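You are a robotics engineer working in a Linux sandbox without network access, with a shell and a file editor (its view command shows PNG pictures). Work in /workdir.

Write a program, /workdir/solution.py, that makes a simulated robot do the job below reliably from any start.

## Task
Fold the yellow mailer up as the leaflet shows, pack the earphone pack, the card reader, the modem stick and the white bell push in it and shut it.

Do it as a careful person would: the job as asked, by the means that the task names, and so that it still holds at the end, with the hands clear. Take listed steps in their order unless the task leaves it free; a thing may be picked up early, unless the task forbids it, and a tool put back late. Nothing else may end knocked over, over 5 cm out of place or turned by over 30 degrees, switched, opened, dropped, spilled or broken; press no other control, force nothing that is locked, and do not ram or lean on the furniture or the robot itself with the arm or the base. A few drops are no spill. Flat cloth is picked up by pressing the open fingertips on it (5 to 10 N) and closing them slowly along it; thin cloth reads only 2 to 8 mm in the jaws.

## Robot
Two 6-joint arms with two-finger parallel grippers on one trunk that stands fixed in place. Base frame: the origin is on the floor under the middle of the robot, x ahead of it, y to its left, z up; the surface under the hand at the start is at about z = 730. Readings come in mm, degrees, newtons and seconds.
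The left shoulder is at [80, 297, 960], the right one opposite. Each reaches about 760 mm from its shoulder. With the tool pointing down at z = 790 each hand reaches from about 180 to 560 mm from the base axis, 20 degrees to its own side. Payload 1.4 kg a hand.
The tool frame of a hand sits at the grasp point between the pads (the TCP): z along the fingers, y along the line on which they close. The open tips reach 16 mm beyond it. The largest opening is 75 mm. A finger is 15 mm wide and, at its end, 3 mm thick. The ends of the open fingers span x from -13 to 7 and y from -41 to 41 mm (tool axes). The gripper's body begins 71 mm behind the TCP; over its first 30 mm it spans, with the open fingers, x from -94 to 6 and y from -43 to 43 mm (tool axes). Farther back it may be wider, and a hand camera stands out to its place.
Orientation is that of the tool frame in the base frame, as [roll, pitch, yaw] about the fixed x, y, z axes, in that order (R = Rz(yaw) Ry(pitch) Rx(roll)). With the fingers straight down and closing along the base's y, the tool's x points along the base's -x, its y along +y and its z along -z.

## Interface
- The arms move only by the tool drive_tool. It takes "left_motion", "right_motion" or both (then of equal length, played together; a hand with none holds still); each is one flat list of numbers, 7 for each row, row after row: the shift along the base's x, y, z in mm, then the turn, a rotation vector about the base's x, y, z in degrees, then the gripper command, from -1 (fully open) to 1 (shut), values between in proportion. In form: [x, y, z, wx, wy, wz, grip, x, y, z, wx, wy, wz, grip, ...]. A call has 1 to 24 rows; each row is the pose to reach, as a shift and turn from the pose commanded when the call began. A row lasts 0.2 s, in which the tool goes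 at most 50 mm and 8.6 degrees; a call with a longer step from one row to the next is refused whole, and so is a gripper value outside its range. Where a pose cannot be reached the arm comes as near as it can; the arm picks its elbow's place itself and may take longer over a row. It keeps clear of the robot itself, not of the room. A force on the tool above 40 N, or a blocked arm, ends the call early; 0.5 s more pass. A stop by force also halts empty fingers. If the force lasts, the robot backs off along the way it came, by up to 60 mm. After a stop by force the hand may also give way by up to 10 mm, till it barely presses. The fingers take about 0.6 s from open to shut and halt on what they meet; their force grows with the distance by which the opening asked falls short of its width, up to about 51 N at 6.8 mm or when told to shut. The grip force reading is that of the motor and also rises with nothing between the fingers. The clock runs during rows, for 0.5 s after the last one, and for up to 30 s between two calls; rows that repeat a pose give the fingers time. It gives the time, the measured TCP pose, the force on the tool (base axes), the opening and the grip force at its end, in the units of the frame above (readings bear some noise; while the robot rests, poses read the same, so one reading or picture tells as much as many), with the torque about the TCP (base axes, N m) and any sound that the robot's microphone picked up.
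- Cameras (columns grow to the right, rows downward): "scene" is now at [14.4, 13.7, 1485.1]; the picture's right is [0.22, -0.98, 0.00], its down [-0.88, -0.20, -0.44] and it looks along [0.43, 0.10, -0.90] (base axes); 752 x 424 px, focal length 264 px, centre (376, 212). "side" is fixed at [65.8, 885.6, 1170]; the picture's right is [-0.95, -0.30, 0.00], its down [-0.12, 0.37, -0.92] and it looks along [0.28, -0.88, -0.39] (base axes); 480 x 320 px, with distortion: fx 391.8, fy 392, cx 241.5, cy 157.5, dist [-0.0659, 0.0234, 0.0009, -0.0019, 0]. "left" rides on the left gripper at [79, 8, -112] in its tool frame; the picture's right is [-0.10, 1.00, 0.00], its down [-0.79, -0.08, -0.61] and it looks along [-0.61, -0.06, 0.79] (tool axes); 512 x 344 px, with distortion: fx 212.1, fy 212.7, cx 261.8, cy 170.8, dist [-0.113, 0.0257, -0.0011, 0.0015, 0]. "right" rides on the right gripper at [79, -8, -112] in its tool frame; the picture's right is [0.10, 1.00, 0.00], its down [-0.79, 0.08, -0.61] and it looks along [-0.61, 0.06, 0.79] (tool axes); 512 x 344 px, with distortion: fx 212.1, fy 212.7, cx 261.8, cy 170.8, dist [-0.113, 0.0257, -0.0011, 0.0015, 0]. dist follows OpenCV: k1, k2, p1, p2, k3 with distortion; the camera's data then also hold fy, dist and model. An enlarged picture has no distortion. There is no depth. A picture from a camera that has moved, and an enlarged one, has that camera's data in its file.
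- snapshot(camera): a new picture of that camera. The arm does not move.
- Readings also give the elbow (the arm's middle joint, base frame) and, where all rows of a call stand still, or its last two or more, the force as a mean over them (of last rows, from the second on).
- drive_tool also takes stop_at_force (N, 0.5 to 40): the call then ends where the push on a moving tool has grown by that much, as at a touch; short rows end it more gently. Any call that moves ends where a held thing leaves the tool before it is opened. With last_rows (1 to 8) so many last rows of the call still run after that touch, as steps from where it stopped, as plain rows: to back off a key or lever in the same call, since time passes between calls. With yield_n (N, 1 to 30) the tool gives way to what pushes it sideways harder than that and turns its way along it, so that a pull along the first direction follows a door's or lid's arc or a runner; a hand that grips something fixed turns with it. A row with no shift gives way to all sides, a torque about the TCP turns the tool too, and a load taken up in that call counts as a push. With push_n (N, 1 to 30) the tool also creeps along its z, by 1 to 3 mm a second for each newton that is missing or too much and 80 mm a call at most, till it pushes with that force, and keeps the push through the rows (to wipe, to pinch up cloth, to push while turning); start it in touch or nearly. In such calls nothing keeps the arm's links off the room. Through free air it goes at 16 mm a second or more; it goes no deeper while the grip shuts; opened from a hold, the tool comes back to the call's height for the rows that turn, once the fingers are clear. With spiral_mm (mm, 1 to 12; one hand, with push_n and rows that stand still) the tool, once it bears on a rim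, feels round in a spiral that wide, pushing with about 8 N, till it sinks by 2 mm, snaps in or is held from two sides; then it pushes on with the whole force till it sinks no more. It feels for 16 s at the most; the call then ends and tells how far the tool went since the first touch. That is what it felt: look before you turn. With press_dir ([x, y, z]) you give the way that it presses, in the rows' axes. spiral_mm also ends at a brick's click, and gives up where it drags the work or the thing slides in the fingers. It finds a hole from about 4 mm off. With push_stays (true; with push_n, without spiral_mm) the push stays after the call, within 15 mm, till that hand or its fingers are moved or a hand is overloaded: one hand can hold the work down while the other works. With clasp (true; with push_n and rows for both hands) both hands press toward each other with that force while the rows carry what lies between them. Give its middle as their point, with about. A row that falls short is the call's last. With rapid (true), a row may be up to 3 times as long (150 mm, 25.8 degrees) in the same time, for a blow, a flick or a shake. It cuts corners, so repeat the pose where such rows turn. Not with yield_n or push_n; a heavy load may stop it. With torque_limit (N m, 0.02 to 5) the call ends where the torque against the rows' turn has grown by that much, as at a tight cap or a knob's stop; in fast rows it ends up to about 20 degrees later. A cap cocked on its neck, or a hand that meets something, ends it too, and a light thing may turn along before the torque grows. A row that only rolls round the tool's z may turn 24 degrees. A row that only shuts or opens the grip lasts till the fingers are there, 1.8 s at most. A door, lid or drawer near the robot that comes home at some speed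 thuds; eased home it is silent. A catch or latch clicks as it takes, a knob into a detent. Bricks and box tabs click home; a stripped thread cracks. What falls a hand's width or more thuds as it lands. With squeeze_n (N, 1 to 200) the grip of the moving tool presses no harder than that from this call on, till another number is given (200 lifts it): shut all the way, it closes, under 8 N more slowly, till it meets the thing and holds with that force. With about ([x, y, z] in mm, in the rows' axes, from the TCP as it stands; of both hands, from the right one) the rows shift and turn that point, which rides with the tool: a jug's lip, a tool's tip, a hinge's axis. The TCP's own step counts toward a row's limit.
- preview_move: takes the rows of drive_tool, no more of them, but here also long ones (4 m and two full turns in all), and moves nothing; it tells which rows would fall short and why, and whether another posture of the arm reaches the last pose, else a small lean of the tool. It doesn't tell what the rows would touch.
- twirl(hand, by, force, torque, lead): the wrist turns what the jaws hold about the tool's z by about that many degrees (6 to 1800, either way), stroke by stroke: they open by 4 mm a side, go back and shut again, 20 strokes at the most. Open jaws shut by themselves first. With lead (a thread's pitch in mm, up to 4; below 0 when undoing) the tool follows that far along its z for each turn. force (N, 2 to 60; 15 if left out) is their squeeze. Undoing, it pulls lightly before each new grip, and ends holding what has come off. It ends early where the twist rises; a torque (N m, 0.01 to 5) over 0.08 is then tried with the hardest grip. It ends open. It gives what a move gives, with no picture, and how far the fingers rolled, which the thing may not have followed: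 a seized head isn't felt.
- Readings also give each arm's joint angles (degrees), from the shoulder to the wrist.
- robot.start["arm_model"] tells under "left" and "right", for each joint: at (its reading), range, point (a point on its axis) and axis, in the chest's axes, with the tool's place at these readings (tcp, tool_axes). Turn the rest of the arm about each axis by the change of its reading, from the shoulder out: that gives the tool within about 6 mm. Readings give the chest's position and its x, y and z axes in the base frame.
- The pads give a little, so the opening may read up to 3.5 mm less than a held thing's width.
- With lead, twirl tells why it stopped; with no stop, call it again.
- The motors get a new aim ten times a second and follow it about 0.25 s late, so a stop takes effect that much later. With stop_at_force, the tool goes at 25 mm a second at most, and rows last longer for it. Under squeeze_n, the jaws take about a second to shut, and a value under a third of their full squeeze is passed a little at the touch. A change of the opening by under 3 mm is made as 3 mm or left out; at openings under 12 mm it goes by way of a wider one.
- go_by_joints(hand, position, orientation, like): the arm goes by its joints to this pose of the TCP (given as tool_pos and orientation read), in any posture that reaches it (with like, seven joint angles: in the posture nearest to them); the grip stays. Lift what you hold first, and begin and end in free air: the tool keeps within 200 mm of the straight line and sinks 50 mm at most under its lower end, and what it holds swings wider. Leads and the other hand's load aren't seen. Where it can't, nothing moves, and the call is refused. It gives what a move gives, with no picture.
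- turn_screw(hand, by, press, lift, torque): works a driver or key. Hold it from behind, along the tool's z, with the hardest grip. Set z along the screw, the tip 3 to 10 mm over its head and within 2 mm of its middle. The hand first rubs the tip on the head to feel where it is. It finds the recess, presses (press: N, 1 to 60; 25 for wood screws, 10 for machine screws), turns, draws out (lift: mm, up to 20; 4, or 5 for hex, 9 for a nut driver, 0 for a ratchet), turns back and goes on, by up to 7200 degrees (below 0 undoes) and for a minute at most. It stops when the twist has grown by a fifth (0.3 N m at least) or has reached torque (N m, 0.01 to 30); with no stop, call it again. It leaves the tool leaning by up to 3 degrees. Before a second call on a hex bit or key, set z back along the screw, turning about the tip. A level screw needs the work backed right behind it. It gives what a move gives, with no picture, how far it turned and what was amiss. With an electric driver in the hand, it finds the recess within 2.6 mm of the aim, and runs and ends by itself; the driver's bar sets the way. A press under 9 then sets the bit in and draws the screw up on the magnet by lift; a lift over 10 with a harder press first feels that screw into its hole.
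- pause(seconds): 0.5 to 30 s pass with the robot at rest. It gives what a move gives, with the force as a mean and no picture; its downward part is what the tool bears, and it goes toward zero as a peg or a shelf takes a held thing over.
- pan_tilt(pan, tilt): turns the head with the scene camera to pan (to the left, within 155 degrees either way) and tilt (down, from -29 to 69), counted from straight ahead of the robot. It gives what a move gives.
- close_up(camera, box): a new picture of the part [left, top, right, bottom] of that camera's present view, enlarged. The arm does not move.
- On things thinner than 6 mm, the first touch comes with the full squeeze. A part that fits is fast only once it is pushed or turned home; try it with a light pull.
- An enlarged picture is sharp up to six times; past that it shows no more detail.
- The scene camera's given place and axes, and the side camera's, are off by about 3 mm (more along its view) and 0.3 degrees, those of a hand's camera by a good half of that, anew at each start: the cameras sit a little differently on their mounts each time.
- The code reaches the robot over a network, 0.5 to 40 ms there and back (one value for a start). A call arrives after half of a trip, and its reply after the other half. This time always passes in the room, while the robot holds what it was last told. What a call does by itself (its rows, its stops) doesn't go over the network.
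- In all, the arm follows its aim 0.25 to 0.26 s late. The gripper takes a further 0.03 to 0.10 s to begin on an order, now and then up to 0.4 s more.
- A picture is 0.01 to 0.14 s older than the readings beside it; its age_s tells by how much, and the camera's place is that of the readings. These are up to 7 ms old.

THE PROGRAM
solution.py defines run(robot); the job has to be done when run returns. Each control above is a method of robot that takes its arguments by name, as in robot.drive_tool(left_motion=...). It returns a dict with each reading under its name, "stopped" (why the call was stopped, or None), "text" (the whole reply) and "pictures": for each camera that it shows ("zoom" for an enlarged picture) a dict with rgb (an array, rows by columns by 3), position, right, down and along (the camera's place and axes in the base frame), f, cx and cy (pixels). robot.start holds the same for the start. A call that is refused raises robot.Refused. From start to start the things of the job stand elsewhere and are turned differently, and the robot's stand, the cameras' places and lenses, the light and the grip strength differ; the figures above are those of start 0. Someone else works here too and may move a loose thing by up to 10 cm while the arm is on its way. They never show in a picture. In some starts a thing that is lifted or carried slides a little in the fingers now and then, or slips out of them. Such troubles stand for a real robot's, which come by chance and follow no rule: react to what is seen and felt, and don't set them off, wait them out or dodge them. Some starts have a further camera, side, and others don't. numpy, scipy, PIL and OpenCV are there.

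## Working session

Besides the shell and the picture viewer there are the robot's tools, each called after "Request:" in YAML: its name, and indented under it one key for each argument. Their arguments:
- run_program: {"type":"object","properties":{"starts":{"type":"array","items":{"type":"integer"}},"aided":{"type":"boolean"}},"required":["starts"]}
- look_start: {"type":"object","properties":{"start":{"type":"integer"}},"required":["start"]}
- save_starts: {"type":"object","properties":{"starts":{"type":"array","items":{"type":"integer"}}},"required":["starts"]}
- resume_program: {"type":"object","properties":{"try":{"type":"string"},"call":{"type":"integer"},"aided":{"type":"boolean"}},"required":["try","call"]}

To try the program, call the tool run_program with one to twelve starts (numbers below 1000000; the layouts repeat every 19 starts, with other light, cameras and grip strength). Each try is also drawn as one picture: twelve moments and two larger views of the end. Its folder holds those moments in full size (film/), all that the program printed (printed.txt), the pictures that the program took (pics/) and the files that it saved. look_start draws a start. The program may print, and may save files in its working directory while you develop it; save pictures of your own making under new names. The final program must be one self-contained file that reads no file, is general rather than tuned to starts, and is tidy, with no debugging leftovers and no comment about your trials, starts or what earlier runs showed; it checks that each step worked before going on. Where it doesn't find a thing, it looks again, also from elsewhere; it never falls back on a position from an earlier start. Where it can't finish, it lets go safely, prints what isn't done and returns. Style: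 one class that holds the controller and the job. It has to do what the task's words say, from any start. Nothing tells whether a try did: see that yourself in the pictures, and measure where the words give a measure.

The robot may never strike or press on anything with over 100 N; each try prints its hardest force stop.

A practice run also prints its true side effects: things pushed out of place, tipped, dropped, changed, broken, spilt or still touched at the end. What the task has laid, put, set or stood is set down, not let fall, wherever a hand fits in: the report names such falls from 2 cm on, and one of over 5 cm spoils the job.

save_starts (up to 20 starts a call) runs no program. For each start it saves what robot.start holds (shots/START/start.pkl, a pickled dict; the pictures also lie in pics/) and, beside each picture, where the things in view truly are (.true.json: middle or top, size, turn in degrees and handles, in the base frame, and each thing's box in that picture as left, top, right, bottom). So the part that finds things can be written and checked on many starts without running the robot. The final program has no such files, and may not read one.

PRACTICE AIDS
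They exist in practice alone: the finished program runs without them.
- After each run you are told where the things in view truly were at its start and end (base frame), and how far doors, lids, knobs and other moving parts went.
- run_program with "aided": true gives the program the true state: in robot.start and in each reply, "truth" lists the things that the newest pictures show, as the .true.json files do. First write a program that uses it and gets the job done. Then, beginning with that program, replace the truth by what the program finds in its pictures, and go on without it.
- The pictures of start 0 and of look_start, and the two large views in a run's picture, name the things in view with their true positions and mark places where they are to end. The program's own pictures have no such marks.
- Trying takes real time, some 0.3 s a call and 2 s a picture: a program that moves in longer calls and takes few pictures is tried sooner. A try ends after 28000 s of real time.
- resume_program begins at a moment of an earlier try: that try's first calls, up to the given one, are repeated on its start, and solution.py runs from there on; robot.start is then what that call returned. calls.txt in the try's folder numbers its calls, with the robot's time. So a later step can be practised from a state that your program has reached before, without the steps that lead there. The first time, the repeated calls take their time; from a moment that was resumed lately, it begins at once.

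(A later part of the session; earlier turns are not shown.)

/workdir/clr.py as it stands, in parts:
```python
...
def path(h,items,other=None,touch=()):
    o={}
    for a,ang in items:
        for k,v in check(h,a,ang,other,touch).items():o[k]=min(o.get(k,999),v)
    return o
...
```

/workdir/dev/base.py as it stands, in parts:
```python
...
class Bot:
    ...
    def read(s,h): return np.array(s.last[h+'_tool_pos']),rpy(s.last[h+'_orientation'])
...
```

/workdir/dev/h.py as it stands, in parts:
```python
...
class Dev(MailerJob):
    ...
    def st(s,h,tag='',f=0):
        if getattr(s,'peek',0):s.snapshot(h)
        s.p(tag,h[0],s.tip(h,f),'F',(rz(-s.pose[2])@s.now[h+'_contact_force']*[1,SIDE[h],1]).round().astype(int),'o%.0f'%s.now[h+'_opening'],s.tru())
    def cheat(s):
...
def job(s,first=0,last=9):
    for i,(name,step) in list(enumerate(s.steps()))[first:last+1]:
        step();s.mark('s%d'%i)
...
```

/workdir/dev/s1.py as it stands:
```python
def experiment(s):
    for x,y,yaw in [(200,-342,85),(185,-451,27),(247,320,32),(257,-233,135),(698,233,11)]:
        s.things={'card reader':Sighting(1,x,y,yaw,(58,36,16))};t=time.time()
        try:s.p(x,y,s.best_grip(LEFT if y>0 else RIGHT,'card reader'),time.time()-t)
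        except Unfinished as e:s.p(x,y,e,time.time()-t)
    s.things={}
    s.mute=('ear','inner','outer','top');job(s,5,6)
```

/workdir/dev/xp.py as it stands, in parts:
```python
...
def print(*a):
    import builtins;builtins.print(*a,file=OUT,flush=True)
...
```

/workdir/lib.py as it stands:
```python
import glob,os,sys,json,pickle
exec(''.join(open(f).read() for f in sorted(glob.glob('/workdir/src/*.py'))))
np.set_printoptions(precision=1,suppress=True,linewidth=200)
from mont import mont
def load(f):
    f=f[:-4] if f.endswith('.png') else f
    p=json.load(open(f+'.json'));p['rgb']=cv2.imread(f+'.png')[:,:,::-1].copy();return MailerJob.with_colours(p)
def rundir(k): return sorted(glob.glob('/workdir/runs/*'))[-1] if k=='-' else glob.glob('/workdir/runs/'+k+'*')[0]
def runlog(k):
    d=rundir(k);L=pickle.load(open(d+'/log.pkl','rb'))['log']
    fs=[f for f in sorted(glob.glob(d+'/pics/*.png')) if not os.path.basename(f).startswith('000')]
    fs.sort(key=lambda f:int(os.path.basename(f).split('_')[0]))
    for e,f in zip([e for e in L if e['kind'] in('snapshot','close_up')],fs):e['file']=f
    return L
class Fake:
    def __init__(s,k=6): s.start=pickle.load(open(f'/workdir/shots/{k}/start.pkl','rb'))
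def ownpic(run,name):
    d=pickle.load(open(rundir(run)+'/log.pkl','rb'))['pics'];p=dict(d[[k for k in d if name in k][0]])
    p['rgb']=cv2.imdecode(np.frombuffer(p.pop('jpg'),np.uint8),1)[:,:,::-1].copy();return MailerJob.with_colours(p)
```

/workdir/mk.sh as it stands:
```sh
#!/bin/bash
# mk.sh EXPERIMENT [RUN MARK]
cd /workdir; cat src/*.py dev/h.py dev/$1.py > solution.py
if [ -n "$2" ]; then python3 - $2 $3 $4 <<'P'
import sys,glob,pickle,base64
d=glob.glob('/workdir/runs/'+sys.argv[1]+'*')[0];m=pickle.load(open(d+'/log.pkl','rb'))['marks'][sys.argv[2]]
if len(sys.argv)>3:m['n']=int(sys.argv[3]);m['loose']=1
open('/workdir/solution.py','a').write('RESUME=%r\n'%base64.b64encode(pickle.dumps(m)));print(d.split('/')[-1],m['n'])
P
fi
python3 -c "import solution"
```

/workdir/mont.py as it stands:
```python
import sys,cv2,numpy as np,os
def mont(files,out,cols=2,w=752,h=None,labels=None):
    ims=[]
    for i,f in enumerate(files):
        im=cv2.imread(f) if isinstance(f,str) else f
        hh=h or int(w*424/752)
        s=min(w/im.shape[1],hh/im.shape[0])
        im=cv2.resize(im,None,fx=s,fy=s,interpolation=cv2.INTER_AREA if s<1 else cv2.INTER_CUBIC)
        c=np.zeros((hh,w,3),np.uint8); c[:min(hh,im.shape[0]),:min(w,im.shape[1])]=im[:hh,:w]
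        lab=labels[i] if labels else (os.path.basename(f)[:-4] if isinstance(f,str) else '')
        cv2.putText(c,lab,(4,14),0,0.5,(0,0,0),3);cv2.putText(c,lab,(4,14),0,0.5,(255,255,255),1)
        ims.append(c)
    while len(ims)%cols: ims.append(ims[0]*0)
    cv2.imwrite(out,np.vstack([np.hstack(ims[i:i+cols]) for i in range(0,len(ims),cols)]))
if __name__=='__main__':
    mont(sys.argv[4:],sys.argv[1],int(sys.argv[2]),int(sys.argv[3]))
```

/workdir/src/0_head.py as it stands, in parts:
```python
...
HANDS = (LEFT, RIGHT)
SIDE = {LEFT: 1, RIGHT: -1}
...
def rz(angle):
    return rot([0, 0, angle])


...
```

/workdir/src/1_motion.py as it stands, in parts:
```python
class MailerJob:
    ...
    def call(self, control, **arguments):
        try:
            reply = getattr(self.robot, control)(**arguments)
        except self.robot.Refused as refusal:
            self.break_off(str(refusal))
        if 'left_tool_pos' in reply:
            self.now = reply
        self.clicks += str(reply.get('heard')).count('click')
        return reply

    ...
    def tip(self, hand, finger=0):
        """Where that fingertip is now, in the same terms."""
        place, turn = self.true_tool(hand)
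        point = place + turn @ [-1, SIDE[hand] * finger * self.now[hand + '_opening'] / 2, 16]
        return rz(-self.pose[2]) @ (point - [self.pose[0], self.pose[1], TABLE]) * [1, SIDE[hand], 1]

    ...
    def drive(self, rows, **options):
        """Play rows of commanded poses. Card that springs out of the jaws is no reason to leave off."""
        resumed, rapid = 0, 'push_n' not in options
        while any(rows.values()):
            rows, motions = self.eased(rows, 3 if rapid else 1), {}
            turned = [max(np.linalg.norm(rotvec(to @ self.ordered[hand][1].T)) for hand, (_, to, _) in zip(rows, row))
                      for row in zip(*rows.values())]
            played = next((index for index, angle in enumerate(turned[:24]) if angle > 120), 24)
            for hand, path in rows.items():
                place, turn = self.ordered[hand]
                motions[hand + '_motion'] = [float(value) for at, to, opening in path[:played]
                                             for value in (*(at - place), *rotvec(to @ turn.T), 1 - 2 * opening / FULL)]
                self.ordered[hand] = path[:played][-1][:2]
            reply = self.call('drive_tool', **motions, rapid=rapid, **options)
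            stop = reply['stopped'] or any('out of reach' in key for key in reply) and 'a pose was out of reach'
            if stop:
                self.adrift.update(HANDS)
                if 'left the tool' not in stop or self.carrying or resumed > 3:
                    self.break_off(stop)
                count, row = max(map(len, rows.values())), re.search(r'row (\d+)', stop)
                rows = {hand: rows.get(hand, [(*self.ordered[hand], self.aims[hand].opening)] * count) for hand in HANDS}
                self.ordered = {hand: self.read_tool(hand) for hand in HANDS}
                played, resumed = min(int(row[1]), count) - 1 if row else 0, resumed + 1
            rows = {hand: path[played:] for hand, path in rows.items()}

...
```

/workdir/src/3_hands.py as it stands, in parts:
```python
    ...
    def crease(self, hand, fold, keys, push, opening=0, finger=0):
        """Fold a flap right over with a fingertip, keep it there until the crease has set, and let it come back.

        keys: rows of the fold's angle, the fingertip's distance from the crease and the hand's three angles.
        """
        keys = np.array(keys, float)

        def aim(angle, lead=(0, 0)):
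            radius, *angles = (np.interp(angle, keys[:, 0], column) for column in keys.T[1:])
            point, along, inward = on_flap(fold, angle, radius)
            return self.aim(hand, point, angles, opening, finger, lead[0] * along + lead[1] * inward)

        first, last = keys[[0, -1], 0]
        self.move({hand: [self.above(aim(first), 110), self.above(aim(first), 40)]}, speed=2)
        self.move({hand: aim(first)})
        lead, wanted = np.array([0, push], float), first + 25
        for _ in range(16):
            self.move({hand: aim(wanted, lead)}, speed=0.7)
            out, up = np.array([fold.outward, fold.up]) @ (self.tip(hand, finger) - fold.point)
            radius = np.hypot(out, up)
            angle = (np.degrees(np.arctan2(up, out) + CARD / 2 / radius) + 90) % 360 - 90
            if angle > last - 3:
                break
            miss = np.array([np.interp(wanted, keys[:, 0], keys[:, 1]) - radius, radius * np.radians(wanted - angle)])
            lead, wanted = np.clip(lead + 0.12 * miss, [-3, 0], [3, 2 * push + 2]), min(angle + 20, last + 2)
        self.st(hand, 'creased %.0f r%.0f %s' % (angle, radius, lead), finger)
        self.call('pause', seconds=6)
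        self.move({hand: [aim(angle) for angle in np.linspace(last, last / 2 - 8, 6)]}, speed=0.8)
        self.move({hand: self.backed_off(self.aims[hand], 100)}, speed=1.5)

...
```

```bash
cd /workdir && python3 - <<'P'
f='src/3_hands.py';t=open(f).read()
t=t.replace("lead, wanted = np.array([0, push], float), first + 25","lead, wanted, reached = np.array([0, push], float), first + 25, [-180] * 3")
t=t.replace("""            if angle > last - 3:
                break
""","""            if angle > last - 3 or angle < reached[-3] + 4:
                break
            reached.append(angle)
""")
t=t.replace("[aim(angle) for angle in np.linspace(last, last / 2 - 8, 6)]","[aim(back) for back in np.linspace(angle, angle / 2 - 8, 6)]")
open(f,'w').write(t)
open('dev/s1.py','w').write("def experiment(s):\n    job(s)\n")
open('sm.py','w').write('''import sys,glob,re,os
for d in sorted(glob.glob('/workdir/runs/'+sys.argv[1]+'*')):
    o=[]
    for l in open(d+'/out.txt'):
        w=l.split()
        if len(w)<2:continue
        if w[1]=='==':o.append(f'{w[2]}@{w[0]}')
        elif w[1]=='STOP':o.append(f'\\n   {w[0]} STOP '+re.sub(r'stopped in row \\d+ ','',l[l.index('STOP')+5:].strip())[:70]) if 'left the tool' not in l else 0
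        elif w[1]=='HEARD':o.append(f'{w[2]}@{w[0]}')
        elif w[1]=='look' and '!!' in l:o.append(f'[{w[0]} '+l[l.index('!!')+2:].strip()+']') if len(sys.argv)>2 else 0
        elif w[1] in('UNFINISHED','end') or ': ' in l or 'Error' in l:o.append('\\n   '+l.strip()[:110])
    print('#',os.path.basename(d),' '.join(o))
''')
P
./mk.sh s1
```

```text
(no output)
```

Request:
run_program:
  starts: [0,5,6,11,13,15]
  aided: true

```text
start 0: the program ran to its end; ended at 757 s after 504 calls; force stops 1, the hardest at 40 N; side effects: none; picture: runs/067_start0/film.png
truly, at the start (base frame, mm): yellow mailer middle [350.0, 101.0, 731.0], turned -114.0 degrees; earphone pack middle [523.0, -226.0, 738.0], turned -79.0 degrees; yellow mailer inside top [354.0, 100.0, 733.0], turned -114.0 degrees; card reader middle [410.0, -378.0, 738.0], turned -115.0 degrees; modem stick middle [354.0, 401.0, 738.0], turned -94.0 degrees; white bell push middle [247.0, 320.0, 739.0], turned 32.0 degrees; yellow mailer left outer wall middle [403.0, 220.0, 731.0], turned to 0.0 degrees (shut 90.0, open 0.0); yellow mailer left wall top middle [418.0, 252.0, 731.0], turned to 0.0 degrees (shut 90.0, open 0.0); yellow mailer left front ear middle [317.0, 251.0, 731.0], turned to -0.0 degrees (shut 90.0, open 0.0); yellow mailer left inner wall middle [432.0, 283.0, 731.0], turned to 0.0 degrees (shut 90.0, open 0.0); yellow mailer left back ear middle [484.0, 176.0, 731.0], turned to 0.0 degrees (shut 90.0, open 0.0); yellow mailer front wall middle [266.0, 139.0, 731.0], turned to 0.0 degrees (shut 90.0, open 0.0); yellow mailer right inner wall middle [269.0, -80.0, 731.0], turned to 0.0 degrees (shut 90.0, open 0.0); yellow mailer right wall top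 middle [283.0, -49.0, 731.0], turned to 0.0 degrees (shut 90.0, open 0.0); yellow mailer back wall middle [435.0, 63.0, 731.0], turned to -0.0 degrees (shut 90.0, open 0.0); yellow mailer right outer wall middle [297.0, -17.0, 731.0], turned to 0.0 degrees (shut 90.0, open 0.0)
truly, at the end (base frame, mm): yellow mailer middle [423.0, 0.0, 731.0], turned -89.0 degrees; earphone pack middle [416.0, -45.0, 741.0], turned -90.0 degrees; yellow mailer inside top [427.0, 0.0, 733.0], turned -89.0 degrees; card reader middle [417.0, 31.0, 741.0], turned -89.0 degrees; modem stick middle [459.0, 41.0, 741.0], turned 102.0 degrees; white bell push middle [460.0, -43.0, 742.0], turned -102.0 degrees; yellow mailer right wall top middle [424.0, -96.0, 795.0], turned to 89.1 degrees (shut 90.0, open 0.0); yellow mailer right front ear middle [390.0, -96.0, 762.0], turned to 89.5 degrees (shut 90.0, open 0.0); yellow mailer left wall top middle [421.0, 95.0, 795.0], turned to 88.5 degrees (shut 90.0, open 0.0); yellow mailer left front ear middle [387.0, 94.0, 762.0], turned to 89.5 degrees (shut 90.0, open 0.0); yellow mailer right lid wing middle [458.0, -85.0, 854.0], turned to 95.2 degrees (shut 90.0, open 0.0); yellow mailer right outer wall middle [424.0, -99.0, 763.0], turned to 89.6 degrees (shut 90.0, open 0.0); yellow mailer left lid wing middle [456.0, 85.0, 854.0], turned to 94.7 degrees (shut 90.0, open 0.0); yellow mailer left outer wall middle [421.0, 98.0, 763.0], turned to 89.6 degrees (shut 90.0, open 0.0); yellow mailer right inner wall middle [424.0, -92.0, 764.0], turned to 90.3 degrees (shut 90.0, open 0.0); yellow mailer left inner wall middle [421.0, 91.0, 764.0], turned to 90.8 degrees (shut 90.0, open 0.0)
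truly, parts that move: yellow mailer left outer wall turns from 90 (shut) to 0 (open) degrees: 0 at the start, -0.1 to 91.7 on the way, 89.6 at the end; yellow mailer left wall top turns from 90 (shut) to 0 (open) degrees: 0 at the start, -0.2 to 90.4 on the way, 88.5 at the end; yellow mailer left front ear turns from 90 (shut) to 0 (open) degrees: -0 at the start, -6.8 to 160.4 on the way, 89.5 at the end; yellow mailer left inner wall turns from 90 (shut) to 0 (open) degrees: 0 at the start, 0 to 111 on the way, 90.8 at the end; yellow mailer left back ear turns from 90 (shut) to 0 (open) degrees: 0 at the start, -0.9 to 151.1 on the way, 89.5 at the end; yellow mailer front wall turns from 90 (shut) to 0 (open) degrees: 0 at the start, 0 to 138.1 on the way, 90 at the end; yellow mailer right inner wall turns from 90 (shut) to 0 (open) degrees: 0 at the start, 0 to 103 on the way, 90.3 at the end; yellow mailer right wall top turns from 90 (shut) to 0 (open) degrees: 0 at the start, -0.2 to 90.4 on the way, 89.1 at the end

start 5: the program ran to its end; ended at 801 s after 552 calls; force stops 1, the hardest at 40 N; side effects: none; picture: runs/067_start5/film.png
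truly, at the start (base frame, mm): yellow mailer middle [239.0, -113.0, 731.0], turned -128.0 degrees; earphone pack middle [518.0, -387.0, 738.0], turned 145.0 degrees; yellow mailer inside top [242.0, -115.0, 733.0], turned -128.0 degrees; card reader middle [185.0, -451.0, 738.0], turned 27.0 degrees; modem stick middle [391.0, 305.0, 738.0], turned -120.0 degrees; white bell push middle [287.0, 239.0, 739.0], turned -66.0 degrees; yellow mailer left front ear middle [243.0, 40.0, 731.0], turned to -0.0 degrees (shut 90.0, open 0.0); yellow mailer left outer wall middle [320.0, -11.0, 731.0], turned to 0.0 degrees (shut 90.0, open 0.0); yellow mailer left wall top middle [341.0, 17.0, 731.0], turned to 0.0 degrees (shut 90.0, open 0.0); yellow mailer left inner wall middle [362.0, 43.0, 731.0], turned to 0.0 degrees (shut 90.0, open 0.0); yellow mailer front wall middle [166.0, -56.0, 731.0], turned to 0.0 degrees (shut 90.0, open 0.0); yellow mailer left back ear middle [387.0, -74.0, 731.0], turned to 0.0 degrees (shut 90.0, open 0.0); yellow mailer right back ear middle [236.0, -266.0, 731.0], turned to 0.0 degrees (shut 90.0, open 0.0); yellow mailer right lid wing middle [317.0, -314.0, 731.0], turned to 0.0 degrees (shut 90.0, open 0.0); yellow mailer back wall middle [312.0, -171.0, 731.0], turned to -0.0 degrees (shut 90.0, open 0.0); yellow mailer lid middle [384.0, -227.0, 731.0], turned to -0.0 degrees (shut 90.0, open 0.0)
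truly, at the end (base frame, mm): yellow mailer middle [414.0, 0.0, 731.0], turned -91.0 degrees; earphone pack middle [409.0, -45.0, 741.0], turned -90.0 degrees; yellow mailer inside top [418.0, 0.0, 733.0], turned -91.0 degrees; card reader middle [409.0, 34.0, 741.0], turned 90.0 degrees; modem stick middle [455.0, 45.0, 741.0], turned 94.0 degrees; white bell push middle [453.0, -37.0, 742.0], turned -90.0 degrees; yellow mailer right wall top middle [414.0, -95.0, 794.0], turned to 90.5 degrees (shut 90.0, open 0.0); yellow mailer left wall top middle [415.0, 95.0, 795.0], turned to 88.2 degrees (shut 90.0, open 0.0); yellow mailer left front ear middle [381.0, 95.0, 762.0], turned to 89.5 degrees (shut 90.0, open 0.0); yellow mailer right outer wall middle [413.0, -99.0, 763.0], turned to 89.6 degrees (shut 90.0, open 0.0); yellow mailer left outer wall middle [415.0, 99.0, 763.0], turned to 89.6 degrees (shut 90.0, open 0.0); yellow mailer right inner wall middle [414.0, -91.0, 763.0], turned to 88.8 degrees (shut 90.0, open 0.0); yellow mailer left inner wall middle [415.0, 91.0, 764.0], turned to 91.1 degrees (shut 90.0, open 0.0); yellow mailer right lid wing middle [414.0, -83.0, 769.0], turned to 99.0 degrees (shut 90.0, open 0.0); yellow mailer left lid wing middle [416.0, 85.0, 769.0], turned to 95.5 degrees (shut 90.0, open 0.0); yellow mailer right back ear middle [447.0, -95.0, 761.0], turned to 89.6 degrees (shut 90.0, open 0.0)
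truly, parts that move: yellow mailer left front ear turns from 90 (shut) to 0 (open) degrees: -0 at the start, -4.6 to 157.6 on the way, 89.5 at the end; yellow mailer left outer wall turns from 90 (shut) to 0 (open) degrees: 0 at the start, -0.1 to 90.5 on the way, 89.6 at the end; yellow mailer left wall top turns from 90 (shut) to 0 (open) degrees: 0 at the start, -0.3 to 89.9 on the way, 88.2 at the end; yellow mailer left inner wall turns from 90 (shut) to 0 (open) degrees: 0 at the start, 0 to 110.4 on the way, 91.1 at the end; yellow mailer front wall turns from 90 (shut) to 0 (open) degrees: 0 at the start, 0 to 137 on the way, 89.2 at the end; yellow mailer left back ear turns from 90 (shut) to 0 (open) degrees: 0 at the start, -0.9 to 153.9 on the way, 89.6 at the end; yellow mailer right back ear turns from 90 (shut) to 0 (open) degrees: 0 at the start, -5.6 to 160.7 on the way, 89.6 at the end; yellow mailer right lid wing turns from 90 (shut) to 0 (open) degrees: 0 at the start, 0 to 168 on the way, 99 at the end

start 6: the program ran to its end; ended at 799 s after 594 calls; force stops 1, the hardest at 42 N; side effects: none; picture: runs/067_start6/film.png
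truly, at the start (base frame, mm): yellow mailer middle [389.0, -10.0, 731.0], turned -91.0 degrees; earphone pack middle [549.0, -370.0, 738.0], turned 3.0 degrees; yellow mailer inside top [393.0, -11.0, 733.0], turned -91.0 degrees; card reader middle [543.0, -234.0, 738.0], turned -74.0 degrees; modem stick middle [475.0, 277.0, 738.0], turned 90.0 degrees; white bell push middle [624.0, 239.0, 739.0], turned 139.0 degrees; yellow mailer right wall top middle [384.0, -175.0, 731.0], turned to 0.0 degrees (shut 90.0, open 0.0); yellow mailer right inner wall middle [384.0, -210.0, 731.0], turned to 0.0 degrees (shut 90.0, open 0.0); yellow mailer right outer wall middle [385.0, -140.0, 731.0], turned to 0.0 degrees (shut 90.0, open 0.0); yellow mailer right front ear middle [294.0, -130.0, 731.0], turned to -0.0 degrees (shut 90.0, open 0.0); yellow mailer right back ear middle [477.0, -135.0, 731.0], turned to 0.0 degrees (shut 90.0, open 0.0); yellow mailer front wall middle [296.0, -8.0, 731.0], turned to 0.0 degrees (shut 90.0, open 0.0); yellow mailer back wall middle [482.0, -13.0, 731.0], turned to -0.0 degrees (shut 90.0, open 0.0); yellow mailer right lid wing middle [571.0, -126.0, 731.0], turned to 0.0 degrees (shut 90.0, open 0.0); yellow mailer lid middle [573.0, -15.0, 731.0], turned to -0.0 degrees (shut 90.0, open 0.0); yellow mailer left front ear middle [300.0, 114.0, 731.0], turned to -0.0 degrees (shut 90.0, open 0.0)
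truly, at the end (base frame, mm): yellow mailer middle [409.0, 2.0, 731.0], turned -89.0 degrees; earphone pack middle [379.0, -45.0, 741.0], turned 85.0 degrees; yellow mailer inside top [413.0, 2.0, 733.0], turned -89.0 degrees; card reader middle [398.0, 31.0, 741.0], turned -90.0 degrees; modem stick middle [444.0, 43.0, 741.0], turned 94.0 degrees; white bell push middle [445.0, -41.0, 742.0], turned 90.0 degrees; yellow mailer left lid wing middle [468.0, 113.0, 855.0], turned to 1.0 degrees (shut 90.0, open 0.0); yellow mailer right lid wing middle [472.0, -108.0, 855.0], turned to 1.0 degrees (shut 90.0, open 0.0); yellow mailer left wall top middle [408.0, 97.0, 795.0], turned to 87.7 degrees (shut 90.0, open 0.0); yellow mailer right wall top middle [411.0, -93.0, 794.0], turned to 92.0 degrees (shut 90.0, open 0.0); yellow mailer right front ear middle [377.0, -94.0, 762.0], turned to 89.5 degrees (shut 90.0, open 0.0); yellow mailer left front ear middle [374.0, 97.0, 762.0], turned to 89.5 degrees (shut 90.0, open 0.0); yellow mailer left outer wall middle [408.0, 100.0, 763.0], turned to 89.6 degrees (shut 90.0, open 0.0); yellow mailer right outer wall middle [411.0, -97.0, 763.0], turned to 89.6 degrees (shut 90.0, open 0.0); yellow mailer left inner wall middle [408.0, 93.0, 764.0], turned to 91.7 degrees (shut 90.0, open 0.0); yellow mailer right inner wall middle [411.0, -89.0, 763.0], turned to 87.4 degrees (shut 90.0, open 0.0)
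truly, parts that move: yellow mailer right wall top turns from 90 (shut) to 0 (open) degrees: 0 at the start, -0.2 to 93.9 on the way, 92 at the end; yellow mailer right inner wall turns from 90 (shut) to 0 (open) degrees: 0 at the start, 0 to 99.3 on the way, 87.4 at the end; yellow mailer right outer wall turns from 90 (shut) to 0 (open) degrees: 0 at the start, 0 to 90.5 on the way, 89.6 at the end; yellow mailer right front ear turns from 90 (shut) to 0 (open) degrees: -0 at the start, -6 to 161 on the way, 89.5 at the end; yellow mailer right back ear turns from 90 (shut) to 0 (open) degrees: 0 at the start, -5.8 to 158.4 on the way, 89.5 at the end; yellow mailer front wall turns from 90 (shut) to 0 (open) degrees: 0 at the start, 0 to 137.7 on the way, 89.2 at the end; yellow mailer back wall turns from 90 (shut) to 0 (open) degrees: -0 at the start, -0 to 90.4 on the way, 89 at the end; yellow mailer right lid wing turns from 90 (shut) to 0 (open) degrees: 0 at the start, 0 to 1 on the way, 1 at the end

start 11: the program ran to its end; ended at 77 s after 89 calls; force stops 0; side effects: none; picture: runs/067_start11/film.png
truly, at the start (base frame, mm): yellow mailer middle [320.0, 154.0, 731.0], turned -102.0 degrees; earphone pack middle [459.0, -227.0, 738.0], turned 88.0 degrees; yellow mailer inside top [324.0, 153.0, 733.0], turned -102.0 degrees; card reader middle [497.0, -76.0, 738.0], turned -167.0 degrees; modem stick middle [529.0, 350.0, 738.0], turned 179.0 degrees; white bell push middle [459.0, 457.0, 739.0], turned -100.0 degrees; yellow mailer left inner wall middle [362.0, 348.0, 731.0], turned to 0.0 degrees (shut 90.0, open 0.0); yellow mailer left wall top middle [355.0, 315.0, 731.0], turned to 0.0 degrees (shut 90.0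, open 0.0); yellow mailer left front ear middle [256.0, 292.0, 731.0], turned to -0.0 degrees (shut 90.0, open 0.0); yellow mailer left outer wall middle [347.0, 281.0, 731.0], turned to 0.0 degrees (shut 90.0, open 0.0); yellow mailer right inner wall middle [279.0, -41.0, 731.0], turned to 0.0 degrees (shut 90.0, open 0.0); yellow mailer left back ear middle [436.0, 254.0, 731.0], turned to 0.0 degrees (shut 90.0, open 0.0); yellow mailer right wall top middle [286.0, -8.0, 731.0], turned to 0.0 degrees (shut 90.0, open 0.0)
truly, at the end (base frame, mm): yellow mailer middle [320.0, 154.0, 731.0], turned -102.0 degrees; earphone pack middle [459.0, -227.0, 738.0], turned 88.0 degrees; yellow mailer inside top [324.0, 153.0, 733.0], turned -102.0 degrees; card reader middle [497.0, -76.0, 738.0], turned -167.0 degrees; modem stick middle [529.0, 350.0, 738.0], turned 179.0 degrees; white bell push middle [459.0, 457.0, 739.0], turned -100.0 degrees; yellow mailer left inner wall middle [362.0, 348.0, 731.0], turned to 0.0 degrees (shut 90.0, open 0.0); yellow mailer left wall top middle [355.0, 315.0, 731.0], turned to 0.0 degrees (shut 90.0, open 0.0); yellow mailer left front ear middle [256.0, 292.0, 731.0], turned to -0.0 degrees (shut 90.0, open 0.0); yellow mailer left outer wall middle [347.0, 281.0, 731.0], turned to 0.0 degrees (shut 90.0, open 0.0); yellow mailer left back ear middle [436.0, 254.0, 731.0], turned to 0.0 degrees (shut 90.0, open 0.0); yellow mailer front wall middle [230.0, 173.0, 731.0], turned to 0.0 degrees (shut 90.0, open 0.0); yellow mailer left lid wing middle [525.0, 223.0, 731.0], turned to 0.0 degrees (shut 90.0, open 0.0); yellow mailer back wall middle [411.0, 134.0, 731.0], turned to -0.0 degrees (shut 90.0, open 0.0); yellow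 mailer lid middle [501.0, 115.0, 731.0], turned to -0.0 degrees (shut 90.0, open 0.0); yellow mailer right inner wall middle [279.0, -41.0, 731.0], turned to 0.0 degrees (shut 90.0, open 0.0)
truly, parts that move: yellow mailer left inner wall turns from 90 (shut) to 0 (open) degrees: 0 at the start, 0 to 0 on the way, 0 at the end; yellow mailer left wall top turns from 90 (shut) to 0 (open) degrees: 0 at the start, 0 to 0 on the way, 0 at the end; yellow mailer left front ear turns from 90 (shut) to 0 (open) degrees: -0 at the start, -0 to -0 on the way, -0 at the end; yellow mailer left outer wall turns from 90 (shut) to 0 (open) degrees: 0 at the start, 0 to 0 on the way, 0 at the end; yellow mailer right inner wall turns from 90 (shut) to 0 (open) degrees: 0 at the start, 0 to 0 on the way, 0 at the end; yellow mailer left back ear turns from 90 (shut) to 0 (open) degrees: 0 at the start, 0 to 0 on the way, 0 at the end; yellow mailer right wall top turns from 90 (shut) to 0 (open) degrees: 0 at the start, 0 to 0 on the way, 0 at the end; yellow mailer front wall turns from 90 (shut) to 0 (open) degrees: 0 at the start, 0 to 0 on the way, 0 at the end

start 13: the program ran to its end; ended at 355 s after 214 calls; force stops 1, the hardest at 40 N; side effects: none; picture: runs/067_start13/film.png
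truly, at the start (base frame, mm): yellow mailer middle [453.0, -25.0, 731.0], turned -63.0 degrees; earphone pack middle [639.0, -379.0, 738.0], turned -67.0 degrees; yellow mailer inside top [457.0, -23.0, 733.0], turned -63.0 degrees; card reader middle [541.0, -305.0, 738.0], turned 97.0 degrees; modem stick middle [498.0, 336.0, 738.0], turned 15.0 degrees; white bell push middle [698.0, 233.0, 739.0], turned 11.0 degrees; yellow mailer left inner wall middle [364.0, 153.0, 731.0], turned to 0.0 degrees (shut 90.0, open 0.0); yellow mailer left wall top middle [379.0, 123.0, 731.0], turned to 0.0 degrees (shut 90.0, open 0.0); yellow mailer left outer wall middle [395.0, 92.0, 731.0], turned to 0.0 degrees (shut 90.0, open 0.0); yellow mailer left back ear middle [480.0, 126.0, 731.0], turned to 0.0 degrees (shut 90.0, open 0.0); yellow mailer left front ear middle [316.0, 44.0, 731.0], turned to -0.0 degrees (shut 90.0, open 0.0); yellow mailer left lid wing middle [570.0, 157.0, 731.0], turned to 0.0 degrees (shut 90.0, open 0.0); yellow mailer back wall middle [537.0, 17.0, 731.0], turned to -0.0 degrees (shut 90.0, open 0.0); yellow mailer front wall middle [370.0, -66.0, 731.0], turned to 0.0 degrees (shut 90.0, open 0.0); yellow mailer lid middle [618.0, 58.0, 731.0], turned to -0.0 degrees (shut 90.0, open 0.0); yellow mailer right front ear middle [426.0, -175.0, 731.0], turned to -0.0 degrees (shut 90.0, open 0.0)
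truly, at the end (base frame, mm): yellow mailer middle [375.0, 4.0, 732.0], turned -89.0 degrees; earphone pack middle [639.0, -379.0, 738.0], turned -67.0 degrees; yellow mailer inside top [379.0, 4.0, 733.0], turned -89.0 degrees; card reader middle [541.0, -305.0, 738.0], turned 97.0 degrees; modem stick middle [498.0, 336.0, 738.0], turned 15.0 degrees; white bell push middle [698.0, 233.0, 739.0], turned 11.0 degrees; yellow mailer left inner wall middle [373.0, 204.0, 732.0], turned to -0.0 degrees (shut 90.0, open 0.0); yellow mailer right inner wall middle [377.0, -195.0, 732.0], turned to -0.0 degrees (shut 90.0, open 0.0); yellow mailer left wall top middle [373.0, 169.0, 732.0], turned to -0.1 degrees (shut 90.0, open 0.0); yellow mailer right wall top middle [377.0, -160.0, 732.0], turned to -0.0 degrees (shut 90.0, open 0.0); yellow mailer left front ear middle [296.0, 126.0, 757.0], turned to 0.6 degrees (shut 90.0, open 0.0); yellow mailer right front ear middle [298.0, -119.0, 757.0], turned to 0.5 degrees (shut 90.0, open 0.0); yellow mailer left outer wall middle [374.0, 134.0, 732.0], turned to 0.3 degrees (shut 90.0, open 0.0); yellow mailer right outer wall middle [377.0, -126.0, 732.0], turned to 0.5 degrees (shut 90.0, open 0.0); yellow mailer left back ear middle [462.0, 128.0, 746.0], turned to 1.2 degrees (shut 90.0, open 0.0); yellow mailer right back ear middle [464.0, -117.0, 746.0], turned to 1.0 degrees (shut 90.0, open 0.0)
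truly, parts that move: yellow mailer left inner wall turns from 90 (shut) to 0 (open) degrees: 0 at the start, 0 to 0 on the way, -0 at the end; yellow mailer left wall top turns from 90 (shut) to 0 (open) degrees: 0 at the start, -0.1 to 0 on the way, -0.1 at the end; yellow mailer left outer wall turns from 90 (shut) to 0 (open) degrees: 0 at the start, -0.8 to 2 on the way, 0.3 at the end; yellow mailer left back ear turns from 90 (shut) to 0 (open) degrees: 0 at the start, 0 to 1.2 on the way, 1.2 at the end; yellow mailer left front ear turns from 90 (shut) to 0 (open) degrees: -0 at the start, -0 to 0.6 on the way, 0.6 at the end; yellow mailer left lid wing turns from 90 (shut) to 0 (open) degrees: 0 at the start, 0 to 1.3 on the way, 1.3 at the end; yellow mailer back wall turns from 90 (shut) to 0 (open) degrees: -0 at the start, -0 to 71.1 on the way, 28.7 at the end; yellow mailer front wall turns from 90 (shut) to 0 (open) degrees: 0 at the start, 0 to 90.9 on the way, 56.2 at the end

start 15: the program ran to its end; ended at 528 s after 357 calls; force stops 1, the hardest at 40 N; side effects: none; picture: runs/067_start15/film.png
truly, at the start (base frame, mm): yellow mailer middle [385.0, -77.0, 731.0], turned -83.0 degrees; earphone pack middle [651.0, -327.0, 738.0], turned 88.0 degrees; yellow mailer inside top [389.0, -77.0, 733.0], turned -83.0 degrees; card reader middle [579.0, -275.0, 738.0], turned 69.0 degrees; modem stick middle [676.0, 110.0, 738.0], turned 34.0 degrees; white bell push middle [494.0, 168.0, 739.0], turned 43.0 degrees; yellow mailer right inner wall middle [408.0, -275.0, 731.0], turned to 0.0 degrees (shut 90.0, open 0.0); yellow mailer right wall top middle [404.0, -241.0, 731.0], turned to 0.0 degrees (shut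 90.0, open 0.0); yellow mailer right front ear middle [308.0, -209.0, 731.0], turned to -0.0 degrees (shut 90.0, open 0.0); yellow mailer left inner wall middle [362.0, 121.0, 731.0], turned to 0.0 degrees (shut 90.0, open 0.0); yellow mailer right outer wall middle [400.0, -206.0, 731.0], turned to 0.0 degrees (shut 90.0, open 0.0); yellow mailer left wall top middle [366.0, 86.0, 731.0], turned to 0.0 degrees (shut 90.0, open 0.0)
truly, at the end (base frame, mm): yellow mailer middle [453.0, 57.0, 731.0], turned -76.0 degrees; earphone pack middle [651.0, -327.0, 738.0], turned 88.0 degrees; yellow mailer inside top [457.0, 58.0, 733.0], turned -76.0 degrees; card reader middle [579.0, -275.0, 738.0], turned 69.0 degrees; modem stick middle [441.0, 354.0, 738.0], turned -90.0 degrees; white bell push middle [563.0, 306.0, 739.0], turned -89.0 degrees; yellow mailer left lid wing middle [494.0, 180.0, 855.0], turned to 0.9 degrees (shut 90.0, open 0.0); yellow mailer left wall top middle [431.0, 149.0, 796.0], turned to 72.3 degrees (shut 90.0, open 0.0); yellow mailer left front ear middle [398.0, 141.0, 761.0], turned to 89.6 degrees (shut 90.0, open 0.0); yellow mailer left outer wall middle [430.0, 152.0, 763.0], turned to 89.8 degrees (shut 90.0, open 0.0); yellow mailer left inner wall middle [432.0, 145.0, 766.0], turned to 106.8 degrees (shut 90.0, open 0.0); yellow mailer left back ear middle [467.0, 158.0, 765.0], turned to 89.6 degrees (shut 90.0, open 0.0); yellow mailer right inner wall middle [496.0, -117.0, 792.0], turned to -0.1 degrees (shut 90.0, open 0.0); yellow mailer right wall top middle [489.0, -91.0, 771.0], turned to 1.0 degrees (shut 90.0, open 0.0); yellow mailer tuck flap middle [523.0, 74.0, 942.0], turned to -1.2 degrees (shut 90.0, open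 0.0); yellow mailer lid middle [521.0, 73.0, 854.0], turned to 5.7 degrees (shut 90.0, open 0.0)
truly, parts that move: yellow mailer right inner wall turns from 90 (shut) to 0 (open) degrees: 0 at the start, -8.5 to 6.2 on the way, -0.1 at the end; yellow mailer right wall top turns from 90 (shut) to 0 (open) degrees: 0 at the start, -8.1 to 6.8 on the way, 1 at the end; yellow mailer right front ear turns from 90 (shut) to 0 (open) degrees: -0 at the start, -6.8 to 162.3 on the way, 89.2 at the end; yellow mailer left inner wall turns from 90 (shut) to 0 (open) degrees: 0 at the start, -0.1 to 110.4 on the way, 106.8 at the end; yellow mailer right outer wall turns from 90 (shut) to 0 (open) degrees: 0 at the start, 0 to 77 on the way, 36.5 at the end; yellow mailer left wall top turns from 90 (shut) to 0 (open) degrees: 0 at the start, -0.2 to 83.2 on the way, 72.3 at the end; yellow mailer right back ear turns from 90 (shut) to 0 (open) degrees: 0 at the start, -5.5 to 154.1 on the way, 90.1 at the end; yellow mailer front wall turns from 90 (shut) to 0 (open) degrees: 0 at the start, 0 to 138.1 on the way, 91.2 at the end
```

```bash
cd /workdir && python3 sm.py 067 1
```

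```text
# 067_start0 s0@31 s1@58 [71 lfea=-6/0] slid@71 
   100 STOP (left hand): the force on the tool passed its limit at 40 N (the re [] 
   100 starting the walls: stopped in row 10 (left hand): the force on the tool passed its limit at 40 N (the rea [108 rbea=10/0] started@108 [128 rbea=6/0] s2@146 s3@214 first@241 click,@253 second@260 click,@280 [294 lfea=96/90] s4@294 [306 lfea=96/90] [325 lfea=96/90] [346 lfea=96/90] [374 lfea=96/90] [393 lfea=96/90] s5@394 [417 lfea=96/90] [440 lfea=96/90] wings@440 
   504 UNFINISHED folding the tuck flap did not work 
   504 end t=757 real=1497
# 067_start11 s0@31 
   43 setting the white bell push aside: the white bell push is not under the hand 
   56 setting the white bell push aside: the white bell push is not under the hand 
   69 setting the white bell push aside: the white bell push is not under the hand 
   82 setting the white bell push aside: the white bell push is not under the hand 
   89 UNFINISHED setting the white bell push aside did not work 
   89 end t=76 real=89
# 067_start13 s0@31 s1@39 [52 fr=6/-0] [65 rfea=-6/0] slid@65 
   94 STOP (right hand): the force on the tool passed its limit at 40 N (the r [] 
   94 starting the walls: stopped in row 10 (right hand): the force on the tool passed its limit at 40 N (the rea slid@102 slid@121 slid@139 slid@157 slid@175 slid@195 
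   214 UNFINISHED starting the walls did not work 
   214 end t=355 real=726
# 067_start15 s0@31 s1@78 slid@78 [111 rbea=-4/1] started@111 [130 lbea=-6/0] s2@148 s3@216 first@243 
   250 STOP (right hand): the force on the tool passed its limit at 40 N (the r [] 
   250 rolling the side walls: stopped in row 14 (right hand): the force on the tool passed its limit at 40 N (th [258 lou=51/90 lto=41/72 li=38/5 rin=22/0 rto=20/1] 
   261 placing the box: the fingers closed beside the card [267 lou=51/90 lto=41/72 li=45/5 rin=24/0 rto=20/1] 
   270 placing the box: the fingers closed beside the card [276 lou=55/90 lto=41/72 li=45/5 rin=28/0 rto=20/1] 
   279 placing the box: the fingers closed beside the card [285 lou=56/90 lto=41/72 li=48/5 rin=29/-0 rto=20/1] 
   285 rolling the side walls: placing the box did not work [291 lou=58/90 lto=41/72 li=52/5 rin=30/-0 rto=20/1] 
   294 placing the box: the fingers closed beside the card [300 lou=58/90 lto=41/72 li=60/5 rin=30/-0 rto=20/1] 
   303 placing the box: the fingers closed beside the card [309 lou=62/90 lto=41/72 li=59/5 rin=34/-0 rto=20/1] 
   312 placing the box: the fingers closed beside the card [318 lou=62/90 lto=41/72 li=58/6 rin=34/-0 rto=20/1] 
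   318 rolling the side walls: placing the box did not work [324 lou=61/90 lto=41/72 li=54/6 rin=34/-0 rto=20/1] 
   327 placing the box: the fingers closed beside the card [333 lou=63/90 lto=41/72 li=48/6 rin=34/-0 rto=20/1] 
   336 placing the box: the fingers closed beside the card [342 lou=63/90 lto=41/72 li=46/6 rin=34/-0 rto=20/1] 
   345 placing the box: the fingers closed beside the card [351 lou=66/90 lto=41/72 li=48/6 rin=34/-0 rto=20/1] 
   351 rolling the side walls: placing the box did not work [357 lou=68/90 lto=41/72 li=93/6 rin=34/-0 rto=20/1] 
   357 UNFINISHED rolling the side walls did not work 
   357 end t=528 real=791
# 067_start5 s0@31 [72 lbea=-6/0 lfea=-9/-0] [93 lbea=-6/0] s1@94 [108 rbea=-6/0] [122 lfea=-8/0 rfea=29/0] 
   126 STOP None ["row 5 (row 5: the arm can't take that pose from this posture; s 
   126 laying out the blank: a pose was out of reach 
   129 STOP (right hand): the force on the tool passed its limit at 40 N (the re [ [134 lfea=-6/-0 rfea=29/0] [145 lfea=-8/0 rfea=28/0] slid@145 [186 lbea=-8/1 rbea=-4/1] started@186 [206 lbea=-7/1 rbea=-6/1] s2@224 s3@293 first@319 click,@331 second@338 click,@352 [366 lwi=6/1 rbea=96/90] s4@366 [377 rbea=96/90] [466 rbea=96/90] s5@467 wings@514 [536 rbea=96/90] flap@536 [552 rbea=96/90 rwi=80/99] s6@552 
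   552 end t=800 real=1478
# 067_start6 s0@31 s1@77 slid@77 [113 rbea=-5/1] started@113 [133 lbea=27/1 rbea=25/1] [147 lbea=-4/1 rfea=4/-1] s2@183 [217 rbea=4/-1] s3@252 first@278 click,@287 
   290 STOP (right hand): the force on the tool passed its limit at 42 N (the re [ 
   290 rolling the side walls: stopped in row 2 (right hand): the force on the tool passed its limit at 42 N (the [298 rwi=87/1] first@301 click,@310 second@315 s4@323 [384 rwi=-4/1] 
   594 UNFINISHED the earphone pack was not found 
   594 end t=799 real=1290
```

```bash
cd /workdir
cat > l.sh <<'P'
#!/bin/bash
# l.sh RUN FROM TO
awk -v a=$2 -v b=$3 '$1>=a && $1<=b' /workdir/runs/$1/out.txt | sed -E 's/ [a-z]+=-?[0-3]\b//g; s/\[ +/[/g; s/  +/ /g; s/, /,/g; s/([0-9])\.[0-9]?([] ])/\1\2/g' | cut -c1-${4:-150}
P
chmod +x l.sh; ./l.sh 067_start0 90 108; echo; ./l.sh 067_start0 441 504; echo;  ./l.sh 067_start13 84 139
```

```text
93 carried l [-52 66 41] F [4 2 5] o3 M[378,5,732],0,t0 ba=6 fr=85
96 hold r [104 27 1] F [0 3 22] o0 M[375,3,732],0,t0 fr=86
97 swung l [28 68 152 ] F [-11 4 -3] o3 M[410,3,787],0,t65 ba=65 fr=30 li=4
100 STOP stopped in row 10 (left hand): the force on the tool passed its limit at 40 N (the re []
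100 starting the walls: stopped in row 10 (left hand): the force on the tool passed its limit at 40 N (the readings are from after the stop); the comm
108 look [1 -3 0] M[387,4,732],-2,t0 !!rbea=10/0
108 == started t=138 M[387,4,732],-2,t0 

449 bent l [18 24 187] F [0 -1 7] o2 M[420,-2,731],1,t0 fl=76 fr=90 lwi=96 li=8 rbea=90 rfea=90 rin=90 rou=90 rto=89 rwi=95
454 over l [-0 45 87] F [-1 -1 -2] o28 M[420,-2,732],1,t0 fr=90 lfea=90 lin=91 lou=90 lto=89 lwi=95 rfea=90 rin=90 rou=90 rto=89
462 look [0 -3 0] M[420,-2,731],1,t0 lfea=90 lin=91 lou=90 lto=89 lwi=95 rfea=90 rin=90 rou=90 rto=89 rwi=95 
470 bent l [17 21 188] F [0 -1 8] o2 M[421,-2,731],1,t0 fl=80 fr=90 lwi=95 li=4 rbea=90 rfea=90 rin=90 rou=90 rto=89 rwi=95
475 over l [-3 46 84] F [-2 -1 -4] o28 M[421,-2,732],1,t0 fr=90 lfea=90 lin=91 lou=90 lto=88 lwi=95 rfea=90 rin=90 rou=90 rto=89
483 look [0 -3 0] M[421,-1,731],1,t0 lfea=90 lin=91 lou=90 lto=88 lwi=95 rfea=90 rin=90 rou=90 rto=89 rwi=95 
491 bent l [17 22 187] F [0 -2 8] o2 M[423,-1,731],1,t0 fl=80 fr=90 lwi=95 li=4 rbea=90 rfea=90 rin=90 rou=90 rto=89 rwi=95
496 over l [-3 46 84] F [-2 0 -3] o28 M[423,-1,732],1,t0 fr=90 lfea=90 lin=91 lou=90 lto=88 lwi=95 rfea=90 rin=90 rou=90 rto=89
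504 look [0 -4 0] M[423,0,731],1,t0 lfea=90 lin=91 lou=90 lto=88 lwi=95 rfea=90 rin=90 rou=90 rto=89 rwi=95 
504 UNFINISHED folding the tuck flap did not work
504 end t=757 real=1497

87 carried r [-45 62 42] F [0 0 10] o3 M[401,2,732],1,t0 ba=4 fr=83
90 hold l [104 22 3] F [-1 3 21] o0 M[400,2,731],1,t0 fr=83
91 swung r [33 64 151] F [-7 2 -3] o3 M[431,3,785],1,t60 ba=60 fr=34
94 STOP stopped in row 10 (right hand): the force on the tool passed its limit at 40 N (the r []
94 starting the walls: stopped in row 10 (right hand): the force on the tool passed its limit at 40 N (the readings are from after the stop); the comm
102 look [-4 0 0] M[400,-3,732],2,t0 
102 == slid t=135 M[400,-3,732],2,t0
107 carried r [-62 63 34] F [4 -1 2] o2 M[376,-4,734],0,t2 ba=24 fr=87
110 hold l [108 28 3 ] F [0 2 21] o0 M[376,-4,734],-1,t2 fr=87
111 swung r [33 69 150] F [-8 4 -5] o2 M[420,-6,794],0,t73 ba=70 fr=23
115 carried r [-60 66 36] F [-2 3 1] o2 M[377,-6,735],0,t3 ba=29 fr=86
121 look [-2 0 0] M[374,-5,732],0,t0 
121 == slid t=172 M[374,-5,732],0,t0
125 carried l [-60 63 35] F [2 -3 -1] o2 M[375,-1,733],-1,t1 ba=28 fr=88
128 hold r [108 25 1] F [4 0 20] o0 M[375,-1,733],-1,t1 fr=88
129 swung l [29 63 152] F [-9 2 -3] o2 M[417,-2,793],-1,t72 ba=69 fr=24
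133 carried l [-61 67 35] F [-2 3 0] o2 M[379,7,733],1,t1 ba=28 fr=88
139 look [-3 0 0] M[375,2,732],1,t0 
139 == slid t=208 M[375,2,732],1,t0
```

```bash
cd /workdir && cat > rd.py <<'P'
exec(open('lib.py').read())
L=pickle.load(open(rundir(sys.argv[1])+'/log.pkl','rb'))['log'];s=MailerJob(Fake())
ab=lambda k:''.join(w[0] for w in k.split()[:-1])+k.split()[-1][:2]
for e in L:
    if int(sys.argv[2])<=e['n']<=int(sys.argv[3]) and 'now' in e:
        s.now=e['now'];s.arm=e['arm'];s.pose=e['pose'];o='%d %s t%.0f'%(e['n'],e['kind'][:5],s.now['clock'])
        if e['kind'] in('drive_tool','pause'):
            for h in HANDS:
                if abs(s.now[h+'_tool_pos'][1])<370:o+=' %s%s F%s o%.1f'%(h[0],s.tip(h).round().astype(int),(rz(-s.pose[2])@s.now[h+'_contact_force']*[1,SIDE[h],1]).round().astype(int),s.now[h+'_opening'])
        if len(sys.argv)>4:o+=' '+str(e['pose'].round())+' '.join('%s=%.0f'%(ab(k),v) for k,v in e['angles'].items() if abs(v)>3)
        print(re.sub(' +',' ',o).replace('[ ','['))
P
python3 rd.py 067_start0 97 103; python3 rd.py 067_start13 91 97;  python3 rd.py 067_start13 103 103 1;python3 rd.py 067_start13 122 122 1; python3 rd.py 067_start13 140 140 1; python3 rd.py 067_start0 449 456; sed -n '99,101p' runs/067_start0/calls.txt | cut -c1-300; ls runs/067_start0/film runs/067_start0/pics | head -30 | tr '\n' ' '
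```

```text
97 drive t122 l[29 69 152] F[-11 4 -3] o2.6 r[104 27 2] F[2 2 21] o0.0
98 drive t124 l[35 68 154] F[-6 2 -1] o2.6 r[124 88 93] F[0 0 -3] o0.0
99 drive t126 l[35 68 154] F[-7 3 -3] o2.6
100 drive t129 l[-57 69 41] F[0 0 0] o2.6
101 drive t130 l[-57 69 41] F[0 1 1] o2.6
102 drive t132 l[-57 69 41] F[0 0 1] o2.6
103 drive t133 l[-58 84 83] F[0 0 -2] o23.7
91 drive t119 l[105 22 3] F[-1 2 19] o0.0 r[33 65 151] F[-7 2 -3] o2.6
92 drive t121 l[124 84 94] F[-6 1 -2] o0.0 r[40 65 153] F[-6 1 -3] o2.6
93 drive t123 r[42 64 154] F[-6 2 -1] o2.6
94 drive t126 r[-55 67 45] F[1 0 0] o2.6
95 drive t128 r[-55 67 45] F[0 -1 0] o2.6
96 drive t129 r[-55 67 45] F[1 0 1] o2.6
97 drive t130 r[-56 80 87] F[-1 0 -4] o23.7
103 drive t139 r[-98 88 76] F[2 2 4] o35.6 [396. -3. 2.]fr=51 ba=22 lbea=4
122 drive t176 l[-100 86 77] F[2 2 4] o35.9 [372. -5. -0.]fr=52 ba=22 li=8
140 drive t212 r[-101 91 78] F[-1 0 2] o35.5 [372. 2. 0.]fr=55 ba=18 li=12
449 drive t658 l[19 25 187] F[0 -1 7] o2.2 r[-63 44 35] F[0 0 16] o2.2
450 drive t659 l[16 24 185] F[0 0 9] o2.2 r[-63 44 35] F[0 1 16] o2.2
451 drive t660 l[14 24 171] F[-4 3 9] o11.5 r[-63 44 35] F[0 2 15] o2.2
452 drive t662 l[18 25 164] F[-3 1 5] o18.5 r[-63 44 35] F[1 1 14] o2.2
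453 drive t663 l[0 36 99] F[-1 0 0] o27.8 r[-63 44 35] F[0 2 16] o2.2
454 drive t664 l[-9 47 76] F[-1 -1 -2] o27.8 r[-63 44 35] F[1 1 16] o2.2
455 pause t669 l[-9 47 76] F[-1 0 -2] o27.8 r[-63 44 35] F[2 1 15] o2.2
456 drive t671 l[20 22 182] F[0 -2 -7] o33.7 r[-63 44 35] F[1 1 16] o2.2
99 126.0 s drive_tool
100 128.8 s drive_tool
101 130.4 s drive_tool
runs/067_start0/film: 00_0s.png 01_28s.png 02_46s.png 03_98s.png 04_151s.png 05_245s.png 06_350s.png 07_445s.png 08_513s.png 09_543s.png 10_632s.png 11_757s.png  runs/067_start0/pics: 000_left.json 000_left.png 000_right.json 000_right.png 000_scene.json 000_scene.png 000_side.json 000_side.png 005_scene.json 005_scene.png 006_zoom.json 006_zoom.png 008_left.json 008_left.png 009_right.json 
```

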